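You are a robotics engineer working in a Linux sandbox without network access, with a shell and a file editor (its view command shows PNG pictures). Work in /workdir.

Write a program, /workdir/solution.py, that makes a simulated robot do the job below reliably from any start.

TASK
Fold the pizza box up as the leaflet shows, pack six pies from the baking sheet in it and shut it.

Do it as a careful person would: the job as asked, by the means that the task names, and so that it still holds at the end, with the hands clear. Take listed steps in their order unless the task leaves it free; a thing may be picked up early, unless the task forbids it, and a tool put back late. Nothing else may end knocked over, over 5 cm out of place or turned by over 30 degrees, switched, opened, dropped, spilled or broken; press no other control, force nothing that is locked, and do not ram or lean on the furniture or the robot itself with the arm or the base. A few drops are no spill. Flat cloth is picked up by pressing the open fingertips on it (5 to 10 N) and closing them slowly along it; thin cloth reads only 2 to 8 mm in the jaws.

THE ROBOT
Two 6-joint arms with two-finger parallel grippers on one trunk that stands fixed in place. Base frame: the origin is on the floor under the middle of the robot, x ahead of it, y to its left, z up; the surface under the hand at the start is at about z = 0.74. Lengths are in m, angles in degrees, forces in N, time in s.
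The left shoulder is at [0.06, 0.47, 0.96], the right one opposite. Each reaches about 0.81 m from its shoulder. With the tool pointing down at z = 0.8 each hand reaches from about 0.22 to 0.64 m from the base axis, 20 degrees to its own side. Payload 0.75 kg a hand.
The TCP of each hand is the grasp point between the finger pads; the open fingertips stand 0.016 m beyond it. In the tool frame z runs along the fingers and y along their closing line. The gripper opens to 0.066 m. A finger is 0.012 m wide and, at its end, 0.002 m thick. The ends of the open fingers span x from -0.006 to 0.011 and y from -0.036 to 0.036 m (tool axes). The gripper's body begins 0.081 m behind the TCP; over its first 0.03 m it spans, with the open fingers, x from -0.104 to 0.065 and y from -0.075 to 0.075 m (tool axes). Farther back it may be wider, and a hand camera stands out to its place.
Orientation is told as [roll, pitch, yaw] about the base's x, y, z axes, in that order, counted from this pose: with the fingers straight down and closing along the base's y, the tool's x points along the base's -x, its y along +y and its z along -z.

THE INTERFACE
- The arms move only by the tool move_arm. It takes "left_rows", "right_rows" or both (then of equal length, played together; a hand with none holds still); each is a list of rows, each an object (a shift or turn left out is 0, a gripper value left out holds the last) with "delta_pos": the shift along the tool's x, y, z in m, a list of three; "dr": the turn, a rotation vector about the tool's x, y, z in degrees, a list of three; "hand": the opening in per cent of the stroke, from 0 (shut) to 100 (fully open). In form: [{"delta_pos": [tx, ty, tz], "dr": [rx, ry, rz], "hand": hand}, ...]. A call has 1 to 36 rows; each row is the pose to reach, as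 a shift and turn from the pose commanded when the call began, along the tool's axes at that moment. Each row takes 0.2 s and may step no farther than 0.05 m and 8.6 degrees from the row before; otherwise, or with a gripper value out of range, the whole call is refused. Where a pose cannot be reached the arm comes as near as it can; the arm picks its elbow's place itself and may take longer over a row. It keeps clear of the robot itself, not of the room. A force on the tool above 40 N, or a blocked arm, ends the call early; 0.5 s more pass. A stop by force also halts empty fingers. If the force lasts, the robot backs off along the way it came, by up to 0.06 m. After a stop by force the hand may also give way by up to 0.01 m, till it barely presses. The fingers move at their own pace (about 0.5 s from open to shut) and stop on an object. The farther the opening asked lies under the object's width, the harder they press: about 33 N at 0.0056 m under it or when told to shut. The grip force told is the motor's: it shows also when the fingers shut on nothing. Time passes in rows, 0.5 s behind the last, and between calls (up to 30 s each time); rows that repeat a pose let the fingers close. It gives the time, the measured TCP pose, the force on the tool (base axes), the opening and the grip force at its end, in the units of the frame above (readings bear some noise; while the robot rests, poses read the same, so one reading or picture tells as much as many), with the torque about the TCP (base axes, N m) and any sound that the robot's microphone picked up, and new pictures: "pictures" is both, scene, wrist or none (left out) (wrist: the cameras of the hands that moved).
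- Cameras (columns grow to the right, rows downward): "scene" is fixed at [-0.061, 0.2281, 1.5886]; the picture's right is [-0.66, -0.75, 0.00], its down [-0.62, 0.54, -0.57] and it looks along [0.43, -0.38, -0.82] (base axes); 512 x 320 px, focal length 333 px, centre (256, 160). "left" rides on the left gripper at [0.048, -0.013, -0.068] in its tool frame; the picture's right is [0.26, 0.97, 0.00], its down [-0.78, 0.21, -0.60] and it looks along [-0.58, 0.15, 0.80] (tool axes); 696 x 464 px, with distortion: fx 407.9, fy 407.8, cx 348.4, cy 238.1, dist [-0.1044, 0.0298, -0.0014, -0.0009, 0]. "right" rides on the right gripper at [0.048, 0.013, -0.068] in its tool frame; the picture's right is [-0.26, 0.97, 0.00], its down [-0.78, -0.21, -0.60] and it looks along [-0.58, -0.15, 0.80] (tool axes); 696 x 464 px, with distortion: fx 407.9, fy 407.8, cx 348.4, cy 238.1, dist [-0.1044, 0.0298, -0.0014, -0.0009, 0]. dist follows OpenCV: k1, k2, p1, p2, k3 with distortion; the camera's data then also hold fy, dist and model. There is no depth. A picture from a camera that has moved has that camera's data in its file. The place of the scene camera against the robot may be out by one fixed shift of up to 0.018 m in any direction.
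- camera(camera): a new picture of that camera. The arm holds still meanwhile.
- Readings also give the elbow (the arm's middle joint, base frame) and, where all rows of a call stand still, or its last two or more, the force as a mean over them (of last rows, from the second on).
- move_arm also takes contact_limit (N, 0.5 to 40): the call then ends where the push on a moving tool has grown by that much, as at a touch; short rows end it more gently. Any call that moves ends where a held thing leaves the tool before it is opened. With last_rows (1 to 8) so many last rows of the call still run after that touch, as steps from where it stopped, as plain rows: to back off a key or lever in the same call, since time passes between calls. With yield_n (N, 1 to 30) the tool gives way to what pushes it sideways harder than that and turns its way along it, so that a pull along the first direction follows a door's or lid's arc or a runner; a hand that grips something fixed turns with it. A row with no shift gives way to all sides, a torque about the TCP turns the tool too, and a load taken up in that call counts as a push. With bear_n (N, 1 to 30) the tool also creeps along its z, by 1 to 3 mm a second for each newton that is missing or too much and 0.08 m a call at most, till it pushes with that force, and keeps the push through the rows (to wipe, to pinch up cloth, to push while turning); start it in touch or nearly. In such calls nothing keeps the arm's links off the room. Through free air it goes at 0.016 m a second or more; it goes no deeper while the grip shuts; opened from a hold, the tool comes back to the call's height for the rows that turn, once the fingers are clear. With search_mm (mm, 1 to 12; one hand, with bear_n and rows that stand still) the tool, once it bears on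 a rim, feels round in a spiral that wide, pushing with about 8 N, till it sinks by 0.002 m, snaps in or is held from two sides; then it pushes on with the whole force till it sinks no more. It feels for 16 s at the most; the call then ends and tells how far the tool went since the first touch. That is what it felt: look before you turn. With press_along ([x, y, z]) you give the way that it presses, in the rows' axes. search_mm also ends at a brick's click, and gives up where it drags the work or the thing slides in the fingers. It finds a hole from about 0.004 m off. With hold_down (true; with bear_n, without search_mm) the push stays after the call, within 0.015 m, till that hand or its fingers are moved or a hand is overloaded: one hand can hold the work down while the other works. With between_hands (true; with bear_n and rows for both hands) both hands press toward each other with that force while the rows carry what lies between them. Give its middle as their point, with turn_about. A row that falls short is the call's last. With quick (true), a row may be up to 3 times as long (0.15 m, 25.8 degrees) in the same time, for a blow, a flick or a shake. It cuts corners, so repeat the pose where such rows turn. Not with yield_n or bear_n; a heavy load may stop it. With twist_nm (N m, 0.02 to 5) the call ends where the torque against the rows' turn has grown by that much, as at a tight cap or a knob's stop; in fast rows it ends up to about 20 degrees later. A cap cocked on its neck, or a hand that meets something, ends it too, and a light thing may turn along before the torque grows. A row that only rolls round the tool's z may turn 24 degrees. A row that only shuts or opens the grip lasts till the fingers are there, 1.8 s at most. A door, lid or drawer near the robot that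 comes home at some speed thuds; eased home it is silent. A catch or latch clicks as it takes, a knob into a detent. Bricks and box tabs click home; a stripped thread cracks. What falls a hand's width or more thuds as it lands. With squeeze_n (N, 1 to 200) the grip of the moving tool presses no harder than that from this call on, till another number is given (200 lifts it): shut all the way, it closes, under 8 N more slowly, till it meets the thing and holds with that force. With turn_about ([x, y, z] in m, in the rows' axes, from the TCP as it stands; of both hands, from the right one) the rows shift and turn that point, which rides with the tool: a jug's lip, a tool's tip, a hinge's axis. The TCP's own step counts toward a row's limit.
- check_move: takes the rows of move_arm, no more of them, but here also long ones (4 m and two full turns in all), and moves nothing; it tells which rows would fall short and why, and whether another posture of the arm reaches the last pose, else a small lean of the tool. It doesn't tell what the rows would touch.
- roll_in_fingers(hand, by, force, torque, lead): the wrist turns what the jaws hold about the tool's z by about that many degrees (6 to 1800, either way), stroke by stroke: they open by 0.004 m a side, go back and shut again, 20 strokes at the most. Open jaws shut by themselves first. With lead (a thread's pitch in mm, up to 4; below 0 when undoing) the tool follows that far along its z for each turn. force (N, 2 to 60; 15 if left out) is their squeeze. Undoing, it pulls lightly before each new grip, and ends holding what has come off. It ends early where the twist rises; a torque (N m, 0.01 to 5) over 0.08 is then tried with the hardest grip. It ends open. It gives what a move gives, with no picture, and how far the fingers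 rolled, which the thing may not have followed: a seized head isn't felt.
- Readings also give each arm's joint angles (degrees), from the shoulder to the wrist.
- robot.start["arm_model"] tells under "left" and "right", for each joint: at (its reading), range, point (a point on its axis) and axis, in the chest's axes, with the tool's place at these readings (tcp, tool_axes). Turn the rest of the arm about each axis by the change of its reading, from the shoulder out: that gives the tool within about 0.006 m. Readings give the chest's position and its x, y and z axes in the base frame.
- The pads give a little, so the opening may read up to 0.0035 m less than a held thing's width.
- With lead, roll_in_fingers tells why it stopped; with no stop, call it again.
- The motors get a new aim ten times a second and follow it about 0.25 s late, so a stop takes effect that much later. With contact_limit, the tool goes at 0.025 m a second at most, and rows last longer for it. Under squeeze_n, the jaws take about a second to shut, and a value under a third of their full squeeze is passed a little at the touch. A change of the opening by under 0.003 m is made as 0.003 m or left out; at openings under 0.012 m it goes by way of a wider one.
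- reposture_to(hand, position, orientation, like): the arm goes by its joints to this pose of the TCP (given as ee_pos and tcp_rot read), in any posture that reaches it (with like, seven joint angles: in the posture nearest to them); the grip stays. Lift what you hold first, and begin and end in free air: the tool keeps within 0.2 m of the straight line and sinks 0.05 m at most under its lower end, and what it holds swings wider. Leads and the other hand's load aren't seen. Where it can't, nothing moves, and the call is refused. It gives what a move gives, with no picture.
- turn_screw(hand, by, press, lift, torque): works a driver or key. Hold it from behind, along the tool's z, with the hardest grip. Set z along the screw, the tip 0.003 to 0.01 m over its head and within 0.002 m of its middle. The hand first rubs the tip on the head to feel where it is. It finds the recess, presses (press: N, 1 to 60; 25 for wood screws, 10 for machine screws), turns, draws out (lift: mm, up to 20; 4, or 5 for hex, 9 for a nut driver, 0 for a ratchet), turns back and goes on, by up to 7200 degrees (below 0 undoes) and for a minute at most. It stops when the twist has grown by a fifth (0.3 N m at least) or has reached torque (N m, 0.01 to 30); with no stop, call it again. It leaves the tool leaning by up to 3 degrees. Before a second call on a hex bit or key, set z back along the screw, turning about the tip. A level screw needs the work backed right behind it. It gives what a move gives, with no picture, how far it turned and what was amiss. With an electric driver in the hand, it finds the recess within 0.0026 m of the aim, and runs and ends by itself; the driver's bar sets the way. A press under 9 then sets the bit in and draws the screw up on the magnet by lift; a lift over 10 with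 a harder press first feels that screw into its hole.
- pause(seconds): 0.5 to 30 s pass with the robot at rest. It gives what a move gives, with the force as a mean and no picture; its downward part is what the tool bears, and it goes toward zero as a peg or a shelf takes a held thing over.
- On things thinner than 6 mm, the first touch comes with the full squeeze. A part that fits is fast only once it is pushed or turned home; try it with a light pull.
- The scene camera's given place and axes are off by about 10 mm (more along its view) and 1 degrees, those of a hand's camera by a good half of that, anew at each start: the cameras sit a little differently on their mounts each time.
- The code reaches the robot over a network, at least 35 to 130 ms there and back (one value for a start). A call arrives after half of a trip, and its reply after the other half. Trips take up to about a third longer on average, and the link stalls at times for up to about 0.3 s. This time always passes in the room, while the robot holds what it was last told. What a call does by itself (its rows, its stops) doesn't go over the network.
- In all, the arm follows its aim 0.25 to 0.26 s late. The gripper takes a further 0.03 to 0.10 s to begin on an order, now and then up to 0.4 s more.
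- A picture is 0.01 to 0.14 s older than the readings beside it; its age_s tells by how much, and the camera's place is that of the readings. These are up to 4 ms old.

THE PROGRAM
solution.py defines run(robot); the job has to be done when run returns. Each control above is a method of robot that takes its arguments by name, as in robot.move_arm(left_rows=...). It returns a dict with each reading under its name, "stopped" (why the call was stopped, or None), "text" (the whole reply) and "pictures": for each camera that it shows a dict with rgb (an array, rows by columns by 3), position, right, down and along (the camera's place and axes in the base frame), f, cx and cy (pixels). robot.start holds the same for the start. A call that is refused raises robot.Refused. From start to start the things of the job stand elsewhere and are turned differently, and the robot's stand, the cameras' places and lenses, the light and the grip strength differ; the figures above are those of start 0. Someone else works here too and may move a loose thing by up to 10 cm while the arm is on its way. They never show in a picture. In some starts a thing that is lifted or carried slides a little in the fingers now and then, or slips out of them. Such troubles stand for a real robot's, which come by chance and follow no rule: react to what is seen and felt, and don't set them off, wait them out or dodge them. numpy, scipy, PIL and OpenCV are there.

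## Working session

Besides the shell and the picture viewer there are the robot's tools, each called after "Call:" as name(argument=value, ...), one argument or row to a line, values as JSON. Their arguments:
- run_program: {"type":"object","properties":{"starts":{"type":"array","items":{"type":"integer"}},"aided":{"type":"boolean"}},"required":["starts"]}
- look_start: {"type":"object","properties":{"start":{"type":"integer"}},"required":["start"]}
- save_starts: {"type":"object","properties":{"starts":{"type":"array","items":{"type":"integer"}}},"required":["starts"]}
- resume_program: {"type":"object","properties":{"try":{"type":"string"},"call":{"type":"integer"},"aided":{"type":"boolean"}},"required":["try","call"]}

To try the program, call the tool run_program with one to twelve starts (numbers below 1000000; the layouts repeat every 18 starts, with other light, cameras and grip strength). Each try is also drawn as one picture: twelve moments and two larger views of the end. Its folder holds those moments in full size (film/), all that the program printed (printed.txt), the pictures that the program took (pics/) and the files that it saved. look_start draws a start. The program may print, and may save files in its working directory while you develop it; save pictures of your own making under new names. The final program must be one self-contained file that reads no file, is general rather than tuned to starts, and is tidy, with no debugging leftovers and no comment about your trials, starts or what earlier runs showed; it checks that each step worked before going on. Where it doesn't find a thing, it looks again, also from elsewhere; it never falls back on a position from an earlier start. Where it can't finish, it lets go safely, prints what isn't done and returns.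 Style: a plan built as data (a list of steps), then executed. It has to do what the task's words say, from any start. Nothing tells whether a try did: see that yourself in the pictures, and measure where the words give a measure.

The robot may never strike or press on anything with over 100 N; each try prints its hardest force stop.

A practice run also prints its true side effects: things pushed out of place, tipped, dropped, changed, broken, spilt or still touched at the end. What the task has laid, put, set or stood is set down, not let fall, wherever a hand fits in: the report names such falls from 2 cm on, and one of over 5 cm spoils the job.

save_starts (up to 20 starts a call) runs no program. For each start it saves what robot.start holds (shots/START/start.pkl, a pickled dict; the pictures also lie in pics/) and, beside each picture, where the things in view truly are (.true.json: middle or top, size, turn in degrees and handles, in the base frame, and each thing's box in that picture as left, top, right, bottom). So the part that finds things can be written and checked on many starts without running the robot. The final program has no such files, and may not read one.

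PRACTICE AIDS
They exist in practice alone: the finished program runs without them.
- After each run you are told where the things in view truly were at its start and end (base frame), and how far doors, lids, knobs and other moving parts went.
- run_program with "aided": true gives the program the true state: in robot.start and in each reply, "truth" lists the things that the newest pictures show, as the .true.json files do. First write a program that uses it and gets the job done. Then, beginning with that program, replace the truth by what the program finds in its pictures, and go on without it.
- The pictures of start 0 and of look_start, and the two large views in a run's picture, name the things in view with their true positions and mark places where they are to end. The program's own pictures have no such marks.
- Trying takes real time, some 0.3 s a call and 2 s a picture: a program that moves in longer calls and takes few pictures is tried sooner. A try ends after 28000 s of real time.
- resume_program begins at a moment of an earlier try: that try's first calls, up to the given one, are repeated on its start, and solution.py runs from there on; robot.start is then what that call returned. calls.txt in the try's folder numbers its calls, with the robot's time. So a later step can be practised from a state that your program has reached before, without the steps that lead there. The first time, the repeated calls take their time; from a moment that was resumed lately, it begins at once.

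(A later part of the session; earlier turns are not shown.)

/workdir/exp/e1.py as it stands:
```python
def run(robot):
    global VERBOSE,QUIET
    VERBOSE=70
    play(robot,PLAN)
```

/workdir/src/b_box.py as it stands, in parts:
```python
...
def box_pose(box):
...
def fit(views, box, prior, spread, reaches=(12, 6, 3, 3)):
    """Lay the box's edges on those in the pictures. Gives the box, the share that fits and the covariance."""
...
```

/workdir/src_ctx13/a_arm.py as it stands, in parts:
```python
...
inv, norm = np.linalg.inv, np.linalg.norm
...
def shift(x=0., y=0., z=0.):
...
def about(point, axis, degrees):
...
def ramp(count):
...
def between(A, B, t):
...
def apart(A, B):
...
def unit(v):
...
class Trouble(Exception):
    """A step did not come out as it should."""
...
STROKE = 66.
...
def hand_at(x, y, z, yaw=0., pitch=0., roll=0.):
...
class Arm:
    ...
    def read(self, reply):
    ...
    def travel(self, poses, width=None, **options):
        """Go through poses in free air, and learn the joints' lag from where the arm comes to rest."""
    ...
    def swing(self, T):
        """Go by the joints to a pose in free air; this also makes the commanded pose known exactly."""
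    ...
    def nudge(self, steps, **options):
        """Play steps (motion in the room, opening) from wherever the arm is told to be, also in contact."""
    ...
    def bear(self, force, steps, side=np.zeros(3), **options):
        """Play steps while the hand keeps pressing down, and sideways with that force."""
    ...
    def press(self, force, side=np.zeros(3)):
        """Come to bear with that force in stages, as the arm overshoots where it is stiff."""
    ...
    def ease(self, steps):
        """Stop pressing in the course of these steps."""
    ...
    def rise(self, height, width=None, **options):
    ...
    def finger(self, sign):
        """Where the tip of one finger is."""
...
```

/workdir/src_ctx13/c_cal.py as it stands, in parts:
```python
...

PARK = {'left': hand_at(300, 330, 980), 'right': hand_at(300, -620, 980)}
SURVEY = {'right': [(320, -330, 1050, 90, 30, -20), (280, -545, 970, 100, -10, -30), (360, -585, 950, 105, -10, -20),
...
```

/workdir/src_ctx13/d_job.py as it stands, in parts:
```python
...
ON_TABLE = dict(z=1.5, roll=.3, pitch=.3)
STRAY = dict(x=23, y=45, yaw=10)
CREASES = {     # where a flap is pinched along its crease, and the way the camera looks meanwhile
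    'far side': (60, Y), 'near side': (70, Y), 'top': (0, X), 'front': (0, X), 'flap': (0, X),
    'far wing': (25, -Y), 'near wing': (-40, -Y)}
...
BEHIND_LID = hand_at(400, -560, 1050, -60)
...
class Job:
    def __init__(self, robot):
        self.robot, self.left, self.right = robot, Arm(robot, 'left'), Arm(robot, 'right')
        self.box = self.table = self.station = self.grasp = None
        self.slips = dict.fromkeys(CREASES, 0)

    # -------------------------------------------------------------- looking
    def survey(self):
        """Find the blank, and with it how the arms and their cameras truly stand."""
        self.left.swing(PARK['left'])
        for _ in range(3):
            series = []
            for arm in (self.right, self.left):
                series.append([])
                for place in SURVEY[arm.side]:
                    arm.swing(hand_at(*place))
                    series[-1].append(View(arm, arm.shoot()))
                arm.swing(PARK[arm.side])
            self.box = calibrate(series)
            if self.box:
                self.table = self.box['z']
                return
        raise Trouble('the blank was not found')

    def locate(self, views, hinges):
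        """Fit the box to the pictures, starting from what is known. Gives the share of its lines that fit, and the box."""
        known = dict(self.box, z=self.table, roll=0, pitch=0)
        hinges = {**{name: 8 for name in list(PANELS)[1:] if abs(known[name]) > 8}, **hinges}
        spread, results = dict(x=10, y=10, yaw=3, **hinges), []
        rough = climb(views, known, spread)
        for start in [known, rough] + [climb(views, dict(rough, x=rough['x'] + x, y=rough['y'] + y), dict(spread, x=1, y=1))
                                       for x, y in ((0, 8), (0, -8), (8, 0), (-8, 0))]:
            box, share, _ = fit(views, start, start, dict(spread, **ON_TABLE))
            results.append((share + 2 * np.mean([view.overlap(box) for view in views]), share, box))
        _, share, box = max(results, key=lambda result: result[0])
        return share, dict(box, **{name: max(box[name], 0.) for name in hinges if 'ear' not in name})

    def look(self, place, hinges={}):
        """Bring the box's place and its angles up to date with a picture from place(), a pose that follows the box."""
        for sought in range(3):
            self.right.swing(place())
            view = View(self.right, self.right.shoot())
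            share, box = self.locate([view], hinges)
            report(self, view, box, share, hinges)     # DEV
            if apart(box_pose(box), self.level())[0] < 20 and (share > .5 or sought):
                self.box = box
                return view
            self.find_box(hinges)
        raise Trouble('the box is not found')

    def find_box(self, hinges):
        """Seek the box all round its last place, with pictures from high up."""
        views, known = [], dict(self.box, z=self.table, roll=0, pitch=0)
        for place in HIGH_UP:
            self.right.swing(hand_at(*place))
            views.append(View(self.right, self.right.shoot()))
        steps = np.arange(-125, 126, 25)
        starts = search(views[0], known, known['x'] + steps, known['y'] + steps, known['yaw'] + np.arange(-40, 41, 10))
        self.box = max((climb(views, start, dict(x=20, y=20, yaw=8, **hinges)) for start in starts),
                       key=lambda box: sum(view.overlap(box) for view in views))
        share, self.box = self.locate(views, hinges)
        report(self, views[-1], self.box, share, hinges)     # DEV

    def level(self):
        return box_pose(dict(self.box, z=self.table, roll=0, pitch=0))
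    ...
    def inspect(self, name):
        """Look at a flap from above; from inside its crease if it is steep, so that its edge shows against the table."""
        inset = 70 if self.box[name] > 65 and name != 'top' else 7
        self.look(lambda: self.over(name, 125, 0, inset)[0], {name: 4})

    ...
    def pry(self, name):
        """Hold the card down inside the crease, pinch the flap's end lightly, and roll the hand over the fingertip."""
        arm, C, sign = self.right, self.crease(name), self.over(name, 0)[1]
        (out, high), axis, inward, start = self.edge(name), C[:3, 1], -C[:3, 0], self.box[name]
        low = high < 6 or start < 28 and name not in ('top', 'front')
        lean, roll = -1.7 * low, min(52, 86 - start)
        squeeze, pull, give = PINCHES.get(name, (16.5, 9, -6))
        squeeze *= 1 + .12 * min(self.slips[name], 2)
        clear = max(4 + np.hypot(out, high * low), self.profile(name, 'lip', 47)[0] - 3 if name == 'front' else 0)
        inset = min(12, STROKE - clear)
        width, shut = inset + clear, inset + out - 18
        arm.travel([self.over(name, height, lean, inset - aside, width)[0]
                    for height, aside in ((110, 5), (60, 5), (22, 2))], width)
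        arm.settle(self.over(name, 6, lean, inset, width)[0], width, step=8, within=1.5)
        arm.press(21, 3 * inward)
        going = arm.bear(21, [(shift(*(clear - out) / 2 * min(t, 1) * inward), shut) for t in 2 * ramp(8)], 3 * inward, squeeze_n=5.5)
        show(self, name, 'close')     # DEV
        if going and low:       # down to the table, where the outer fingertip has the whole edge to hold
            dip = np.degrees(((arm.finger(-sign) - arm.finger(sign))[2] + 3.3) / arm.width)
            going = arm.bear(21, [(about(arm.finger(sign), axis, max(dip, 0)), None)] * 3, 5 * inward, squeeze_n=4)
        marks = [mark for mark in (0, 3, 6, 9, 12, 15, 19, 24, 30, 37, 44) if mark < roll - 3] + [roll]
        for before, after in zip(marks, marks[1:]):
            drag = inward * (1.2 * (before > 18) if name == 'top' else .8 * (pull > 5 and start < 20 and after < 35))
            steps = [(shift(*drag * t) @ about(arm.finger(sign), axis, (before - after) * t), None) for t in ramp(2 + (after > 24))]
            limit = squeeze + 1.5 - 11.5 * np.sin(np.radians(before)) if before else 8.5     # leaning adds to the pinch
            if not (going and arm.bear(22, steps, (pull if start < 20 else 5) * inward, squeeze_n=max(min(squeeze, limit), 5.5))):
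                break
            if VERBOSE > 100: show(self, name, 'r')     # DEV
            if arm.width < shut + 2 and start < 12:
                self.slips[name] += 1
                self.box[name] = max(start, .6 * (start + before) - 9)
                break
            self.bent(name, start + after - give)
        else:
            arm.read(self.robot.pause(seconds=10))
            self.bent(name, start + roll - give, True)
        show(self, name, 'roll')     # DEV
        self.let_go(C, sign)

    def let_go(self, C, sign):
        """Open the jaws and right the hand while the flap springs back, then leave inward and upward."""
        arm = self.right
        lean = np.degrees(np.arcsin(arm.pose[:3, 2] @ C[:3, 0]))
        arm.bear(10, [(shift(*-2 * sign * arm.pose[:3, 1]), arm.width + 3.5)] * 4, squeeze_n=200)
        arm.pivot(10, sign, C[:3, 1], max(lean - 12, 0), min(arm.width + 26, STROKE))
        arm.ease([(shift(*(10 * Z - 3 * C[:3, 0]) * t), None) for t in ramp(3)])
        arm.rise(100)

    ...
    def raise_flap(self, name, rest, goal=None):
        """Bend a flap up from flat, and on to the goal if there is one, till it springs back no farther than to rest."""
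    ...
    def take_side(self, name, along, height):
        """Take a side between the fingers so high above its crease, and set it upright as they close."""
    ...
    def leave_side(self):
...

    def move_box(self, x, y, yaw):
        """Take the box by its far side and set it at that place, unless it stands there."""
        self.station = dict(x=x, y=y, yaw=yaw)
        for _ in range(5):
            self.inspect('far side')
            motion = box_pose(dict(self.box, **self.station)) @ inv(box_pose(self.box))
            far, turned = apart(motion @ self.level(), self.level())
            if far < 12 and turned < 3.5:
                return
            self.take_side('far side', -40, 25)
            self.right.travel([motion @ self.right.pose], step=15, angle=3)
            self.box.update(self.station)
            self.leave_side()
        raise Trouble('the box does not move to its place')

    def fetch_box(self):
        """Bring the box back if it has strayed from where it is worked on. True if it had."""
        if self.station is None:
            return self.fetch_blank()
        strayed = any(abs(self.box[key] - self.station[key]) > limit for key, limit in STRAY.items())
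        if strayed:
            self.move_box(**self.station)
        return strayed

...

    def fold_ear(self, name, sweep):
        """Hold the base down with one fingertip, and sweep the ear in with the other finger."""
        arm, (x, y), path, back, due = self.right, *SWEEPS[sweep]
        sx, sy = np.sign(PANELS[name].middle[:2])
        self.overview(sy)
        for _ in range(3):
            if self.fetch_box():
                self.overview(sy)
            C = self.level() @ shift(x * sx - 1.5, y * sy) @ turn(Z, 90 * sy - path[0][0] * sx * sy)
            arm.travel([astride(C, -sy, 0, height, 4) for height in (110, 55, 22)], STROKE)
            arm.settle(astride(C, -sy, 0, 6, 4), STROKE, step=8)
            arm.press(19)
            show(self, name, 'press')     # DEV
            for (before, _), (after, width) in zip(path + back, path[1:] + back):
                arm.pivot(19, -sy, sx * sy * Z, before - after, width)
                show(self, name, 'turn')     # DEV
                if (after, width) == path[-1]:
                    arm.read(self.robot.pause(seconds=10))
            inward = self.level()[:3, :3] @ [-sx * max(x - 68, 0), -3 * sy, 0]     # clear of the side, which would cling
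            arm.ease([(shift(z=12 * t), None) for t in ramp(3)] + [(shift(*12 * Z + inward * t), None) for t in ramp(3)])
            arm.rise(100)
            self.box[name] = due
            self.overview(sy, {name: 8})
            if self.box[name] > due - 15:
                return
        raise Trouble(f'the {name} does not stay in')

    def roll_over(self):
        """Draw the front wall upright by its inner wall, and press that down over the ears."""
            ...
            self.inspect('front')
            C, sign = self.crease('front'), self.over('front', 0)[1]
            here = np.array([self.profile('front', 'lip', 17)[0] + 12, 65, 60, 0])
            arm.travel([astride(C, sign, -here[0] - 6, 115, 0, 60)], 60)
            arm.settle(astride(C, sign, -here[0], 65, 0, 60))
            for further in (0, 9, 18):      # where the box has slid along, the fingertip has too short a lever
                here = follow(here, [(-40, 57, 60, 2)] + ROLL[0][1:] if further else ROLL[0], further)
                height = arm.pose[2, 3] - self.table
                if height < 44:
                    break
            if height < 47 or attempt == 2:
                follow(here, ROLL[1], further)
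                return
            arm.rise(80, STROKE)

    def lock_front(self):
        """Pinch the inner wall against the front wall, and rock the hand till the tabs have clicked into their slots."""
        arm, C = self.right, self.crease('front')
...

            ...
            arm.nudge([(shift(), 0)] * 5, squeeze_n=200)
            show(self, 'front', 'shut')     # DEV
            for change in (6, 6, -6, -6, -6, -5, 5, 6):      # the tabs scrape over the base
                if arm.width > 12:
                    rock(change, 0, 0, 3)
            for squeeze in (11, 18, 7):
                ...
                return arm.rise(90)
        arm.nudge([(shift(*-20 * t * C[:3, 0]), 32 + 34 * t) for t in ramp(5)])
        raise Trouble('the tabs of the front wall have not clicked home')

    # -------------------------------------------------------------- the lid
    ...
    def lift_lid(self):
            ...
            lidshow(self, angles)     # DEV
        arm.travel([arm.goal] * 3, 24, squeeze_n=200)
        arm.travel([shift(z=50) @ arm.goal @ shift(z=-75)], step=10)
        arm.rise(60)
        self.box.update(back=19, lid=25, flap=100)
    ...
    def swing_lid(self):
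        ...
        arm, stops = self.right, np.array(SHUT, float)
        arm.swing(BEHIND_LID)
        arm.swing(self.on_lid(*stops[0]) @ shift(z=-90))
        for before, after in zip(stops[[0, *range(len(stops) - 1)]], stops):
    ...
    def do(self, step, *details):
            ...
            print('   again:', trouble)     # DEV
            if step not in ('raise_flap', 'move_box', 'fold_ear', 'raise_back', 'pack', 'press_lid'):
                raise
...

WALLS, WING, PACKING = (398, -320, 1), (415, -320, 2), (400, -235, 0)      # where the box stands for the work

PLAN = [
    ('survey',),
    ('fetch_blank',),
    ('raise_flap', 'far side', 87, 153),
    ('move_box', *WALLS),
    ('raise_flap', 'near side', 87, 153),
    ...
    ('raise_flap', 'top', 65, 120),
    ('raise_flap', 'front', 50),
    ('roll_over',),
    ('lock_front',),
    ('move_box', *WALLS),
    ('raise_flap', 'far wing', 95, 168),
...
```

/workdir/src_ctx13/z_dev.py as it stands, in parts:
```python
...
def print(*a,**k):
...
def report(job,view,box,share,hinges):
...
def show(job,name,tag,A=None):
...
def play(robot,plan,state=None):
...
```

View /workdir/pics/reg.png

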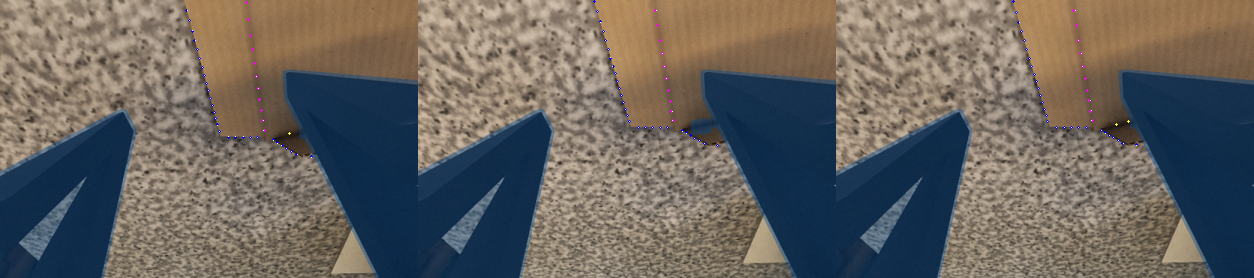

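```bash
cd /workdir; cat > dev/ed.py <<'E'
def sub(f,a,b,n=1):
    f='/workdir/src/'+f;s=open(f).read();assert s.count(a)>=1,(f,a);assert n==0 or s.count(a)==n,(f,a,s.count(a));open(f,'w').write(s.replace(a,b))
def cut(f,a,b,new):
    f='/workdir/src/'+f;s=open(f).read();assert s.count(a)==1,(a,s.count(a));i=s.index(a);j=s.index(b,i+1);open(f,'w').write(s[:i]+new+s[j:])
E
python3 - <<'E'
import sys;sys.path.insert(0,'dev')
from ed import *
J='d_job.py'
sub(J,"for name in hinges if 'ear' not in name}","for name in hinges if not name.endswith(' ear')}")
sub('c_cal.py',"PARK = {'left': hand_at(300, 330, 980), 'right': hand_at(300, -620, 980)}","PARK = {'left': hand_at(300, 330, 980), 'right': hand_at(300, -420, 1080)}\nASIDE = dict(PARK, right=hand_at(300, -620, 980))       # out of the other camera's sight")
sub(J,"                arm.swing(PARK[arm.side])\n            self.box = calibrate","                arm.swing(ASIDE[arm.side])\n            self.box = calibrate")
sub(J,"'far side': (60, Y)","'far side': (-70, Y)")
sub(J,"inset = 70 if self.box[name] > 65","inset = 105 if self.box[name] > 65")
sub(J,"""            self.find_box(hinges)
        raise Trouble('the box is not found')""","""            if self.find_box(hinges) > .7 and sought:
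                return view
        raise Trouble('the box is not found')""")
sub(J,"with pictures from high up.\"\"\"","with pictures from high up. Gives the share of its lines that fit.\"\"\"")
sub(J,"        report(self, views[-1], self.box, share, hinges)     # DEV\n","        report(self, views[-1], self.box, share, hinges)     # DEV\n        return share\n")
sub(J,"arm.width + 3.5)] * 4, squeeze_n=200)","arm.width + 3.5)] * 4)")
cut(J,"    def move_box(self","    def fold_ear(self",'''    def slide_blank(self, motion):
        """Slide the card over the table under two fingertips."""
        arm, spot = self.right, self.level() @ hand_at(-20, -60, 0, 90)
        arm.swing(shift(z=90) @ spot)
        arm.travel([shift(z=height) @ spot for height in (40, 6)], STROKE, step=12)
        arm.press(12)
        far, turned = apart(spot, motion @ spot)
        count = int(np.clip(max(far / 5, turned), 4, 36))
        pull = 5 * unit((motion @ spot - spot)[:3, 3])
        arm.bear(12, [(between(spot, motion @ spot, t) @ inv(spot), None) for t in ramp(count)], pull)
        show(self, 'far side', 'slide')     # DEV
        arm.ease([(shift(z=12 * t), None) for t in ramp(3)])
        arm.rise(90)

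    def move_box(self, x, y, yaw):
        """Set the box at that place, unless it stands there; by its far side once that is up."""
        self.station = dict(x=x, y=y, yaw=yaw)
        for _ in range(5):
            self.look(lambda: self.level() @ hand_at(50, -60, 125, 90))
            motion = box_pose(dict(self.box, **self.station)) @ inv(box_pose(self.box))
            far, turned = apart(motion @ self.level(), self.level())
            flat = self.box['far side'] < 70
            if far < 12 + 10 * flat and turned < 3.5 + 3 * flat:
                return
            if flat:
                self.slide_blank(motion)
            else:
                self.take_side('far side', -40, 25)
                self.right.travel([motion @ self.right.pose], step=15, angle=3)
                self.leave_side()
            self.box.update(self.station)
        raise Trouble('the box does not move to its place')

    def fetch_box(self):
        """Bring the box back if it has strayed from where it is worked on. True if it had."""
        limits = STRAY if self.box['near side'] or self.station['x'] > FLAT[0] else dict(STRAY, x=55)
        strayed = any(abs(self.box[key] - self.station[key]) > limit for key, limit in limits.items())
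        if strayed:
            self.move_box(**self.station)
        return strayed

''')
sub(J,"""        limits = STRAY if self.box['near side'] or self.station['x'] > FLAT[0] else dict(STRAY, x=55)
        strayed = any(abs(self.box[key] - self.station[key]) > limit for key, limit in limits.items())
""","""        strayed = (abs(np.array([self.box[key] for key in self.station]) - list(self.station.values())) > self.play).any()
""")
sub(J,"def move_box(self, x, y, yaw):","def move_box(self, place, play):")
sub(J,"        self.station = dict(x=x, y=y, yaw=yaw)\n","        self.station, self.play = dict(zip(('x', 'y', 'yaw'), place)), play\n")
sub(J,"self.move_box(**self.station)","self.move_box(self.station.values(), self.play)")
sub(J,"self.box = self.table = self.station = self.grasp = None","self.box = self.table = self.station = self.play = self.grasp = None")
sub(J,"STRAY = dict(x=23, y=45, yaw=10)\n","")
sub(J,"WALLS, WING, PACKING = (398, -320, 1), (415, -320, 2), (400, -235, 0)      # where the box stands for the work",
"""# Where the box stands for the work (x, y, yaw), and how far it may stray from there
FLAT, WALLS = ((368, -300, -2), (60, 45, 10)), ((398, -320, 1), (23, 45, 10))
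WING, PACKING = ((415, -320, 2), (23, 45, 10)), ((400, -235, 0), (23, 45, 10))""")
sub(J,"    ('fetch_blank',),\n","    ('move_box', *FLAT),\n")
# roll-over
sub(J,"""                if height < 44:
                    break
            if height < 47 or attempt == 2:""","""                if height < 47:
                    break
            if height < 47 or attempt == 2:""")
sub(J,"""            show(self, 'front', 'shut')     # DEV
""","""            show(self, 'front', 'shut')     # DEV
            if arm.width < 4.5:
                break
""")
sub(J,"""        arm.nudge([(shift(*-20 * t * C[:3, 0]), 32 + 34 * t) for t in ramp(5)])
        raise Trouble('the tabs of the front wall have not clicked home')
""","""        arm.nudge([(shift(*-20 * t * C[:3, 0]), 32 + 34 * t) for t in ramp(5)], squeeze_n=200)
        self.box.update(front=48, top=75, lip=35)
        raise Trouble('the tabs of the front wall have not clicked home')

    def close_front(self):
        self.raise_flap('front', 50)
        self.roll_over()
        self.lock_front()
""")
sub(J,"""    ('raise_flap', 'front', 50),
    ('roll_over',),
    ('lock_front',),
""","""    ('close_front',),
""")
sub(J,"'fold_ear', 'raise_back',","'fold_ear', 'close_front', 'raise_back',")
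# lid
sub(J,"""        arm.travel([arm.goal] * 3, 24, squeeze_n=200)
        arm.travel([shift(z=50) @ arm.goal @ shift(z=-75)], step=10)
        arm.rise(60)""","""        arm.travel([arm.goal] * 3, 32, squeeze_n=200)
        arm.travel([shift(z=10) @ arm.goal @ shift(z=-85)], step=10)
        arm.rise(90)""")
sub(J,"        arm.swing(BEHIND_LID)\n","        arm.swing(PARK['right'])\n        arm.swing(BEHIND_LID)\n")
# pry variants
sub(J,"        squeeze *= 1 + .12 * min(self.slips[name], 2)\n","        slow, lead = variant(self, name, start)     # DEV\n")
sub(J,"""            drag = inward * (1.2 * (before > 18) if name == 'top' else .8 * (pull > 5 and start < 20 and after < 35))
            steps = [(shift(*drag * t) @ about(arm.finger(sign), axis, (before - after) * t), None) for t in ramp(2 + (after > 24))]
""","""            drag = inward * (1.2 * (before > 18) if name == 'top' else lead * (pull > 5 and start < 20 and after < 35))
            steps = [(shift(*drag * (t if lead < 1 else min(2 * t, 1))) @ about(arm.finger(sign), axis, (before - after) * t), None)
                     for t in ramp(slow + (after > 24))]
""")
sub(J,"                self.slips[name] += 1\n","")
sub(J,"        self.slips = dict.fromkeys(CREASES, 0)\n","")
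E
cat >> src/z_dev.py <<'E'
TURN=[0]
def variant(job,name,start):
    if name not in('far side','near side','far wing','near wing') or start>=20: return 2,.8
    if not TURN[0]: TURN[0]=int(abs(job.right.offsets[0])*1000)%4+4
    TURN[0]+=1;v=[(2,.8),(6,.8),(6,2.),(2,2.)][TURN[0]%4];print('   variant',*v,'from %.0f'%start);return v
E
cat > exp/e2.py <<'E'
def run(robot):
    global VERBOSE,QUIET
    VERBOSE=70
    play(robot,PLAN[:4]+[('raise_flap','near side',24),('raise_flap','far wing',24),('move_box',*WING),('raise_flap','near wing',24)])
E
cat dev/fake.py | head -50
```

```text
# kinematic stand-in: checks the code paths and the reach, with stored pictures
from lib import *
import sys
exec(open('/workdir/solution.py').read())
import os;os.makedirs('/tmp/fk',exist_ok=True);os.chdir('/tmp/fk')
class Robot:
    class Refused(Exception): pass
    def __init__(s):
        s.start=pickle.load(open('/workdir/shots/0/start.pkl','rb'));s.A={k:Arm(s,k) for k in('left','right')};s.r=dict(s.start,truth=[]);s.low=[]
    def put(s,side,T,w=None):
        A=s.A[side];q=A.inverse(T@TIP,A.q)
        if apart(A.forward(q),T@TIP)[0]>1 or (q<A.range[:,0]).any() or (q>A.range[:,1]).any() or q[2]<15: print('!! reach',side,T[:3,3],q)
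        if abs(q-A.q).max()>25 and w!='j': print('!! jump',side,A.q,q)
        A.q=q;s.r=dict(s.r);s.r[side+'_ee_pos']=T[:3,3]/1000;s.r[side+'_tcp_rot']=Rot.from_matrix((T@DOWN)[:3,:3]).as_euler('xyz',degrees=True);s.r[side+'_joint angles']=np.insert(q,2,0)
        if w is not None and w!='j': s.r[side+'_gripper_width']=max(w*.00066,.002)
    def move_arm(s,**a):
        for side in s.A:
            rows=a.get(side+'_rows',[]);assert len(rows)<=36;T=s.A[side].forward(s.A[side].q)@inv(TIP);P=np.eye(4)
            for r in rows:
                D=twist(np.r_[r['dr'],np.array(r['delta_pos'])*1000]);f,t=apart(P,D);assert f<50 and t<8.6,(f,t);P=D;s.put(side,T@D,r.get('hand'))
        return s.r
    def reposture_to(s,hand,position,orientation,like):
        s.A[hand].q=np.array(like)[JOINTS];s.put(hand,pose(Rot.from_euler('xyz',orientation,degrees=True).as_matrix(),np.array(position)*1000)@DOWN,'j');return s.r
    def pause(s,seconds): return s.r
    def camera(s,camera): return s.r
def survey(s): s.box=flat_box(368,-277,-2);s.table=740
class V_:
    overlap=lambda s,b:0
def look(s,place,hinges={}): s.right.swing(place());return V_()
Robot.text=''
Job.survey=survey;Job.look=look;show=show if len(sys.argv)>1 else lambda *a:0
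Job.find_box=lambda s,h:0;Job.pack=lambda s:0;Job.lock_front=lambda s:s.box.update(front=90,top=81,lip=98);lidshow=lambda *a:0
def raise_flap(s,n,rest,a=0):
    s.inspect(n);s.box[n]=13;s.pry(n);s.box[n]=60
    if a>100: s.overbend(n,a)
Job.raise_flap=raise_flap
if __name__=='__main__': run(Robot())
```

```bash
cd /workdir; python3 - <<'E'
import sys;sys.path.insert(0,'dev')
from ed import *
sub('d_job.py',"flat = self.box['far side'] < 70","flat = max(self.box['far side'], self.box['near side']) < 70")
E
sed -i "s/s.box=flat_box(368,-277,-2)/s.box=flat_box(468,-177,12)/; s/if a>100: s.overbend(n,a)/if a>100: s.overbend(n,a)\n    s.fetch_box()/" dev/fake.py; ./build.sh exp/e1.py; cd dev; rm -f /tmp/fk/*; python3 fake.py | tail -n 5; cut -c1-100 /tmp/fk/out.txt | tail -n 48 | grep -v '^==' ; tail -n 3 /tmp/fk/out.txt; cd ..; ./build.sh exp/e2.py
```

```text
TROUBLE the lid does not stay down 576
   variant 6 0.8 from 13
   variant 6 2.0 from 13
   variant 2 2.0 from 13
   variant 2 0.8 from 13
   hold 46 [-110.    70.2   40.3] 2.0 [0.5 0.  0.3]
   hold 46 [-110.6   70.5   38.9] 2.0 [0.5 0.  0.3]
   again: the lid does not stay down
TROUBLE the lid does not stay down
   again: the lid does not stay down
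TROUBLE the lid does not stay down
== end @ 576
```

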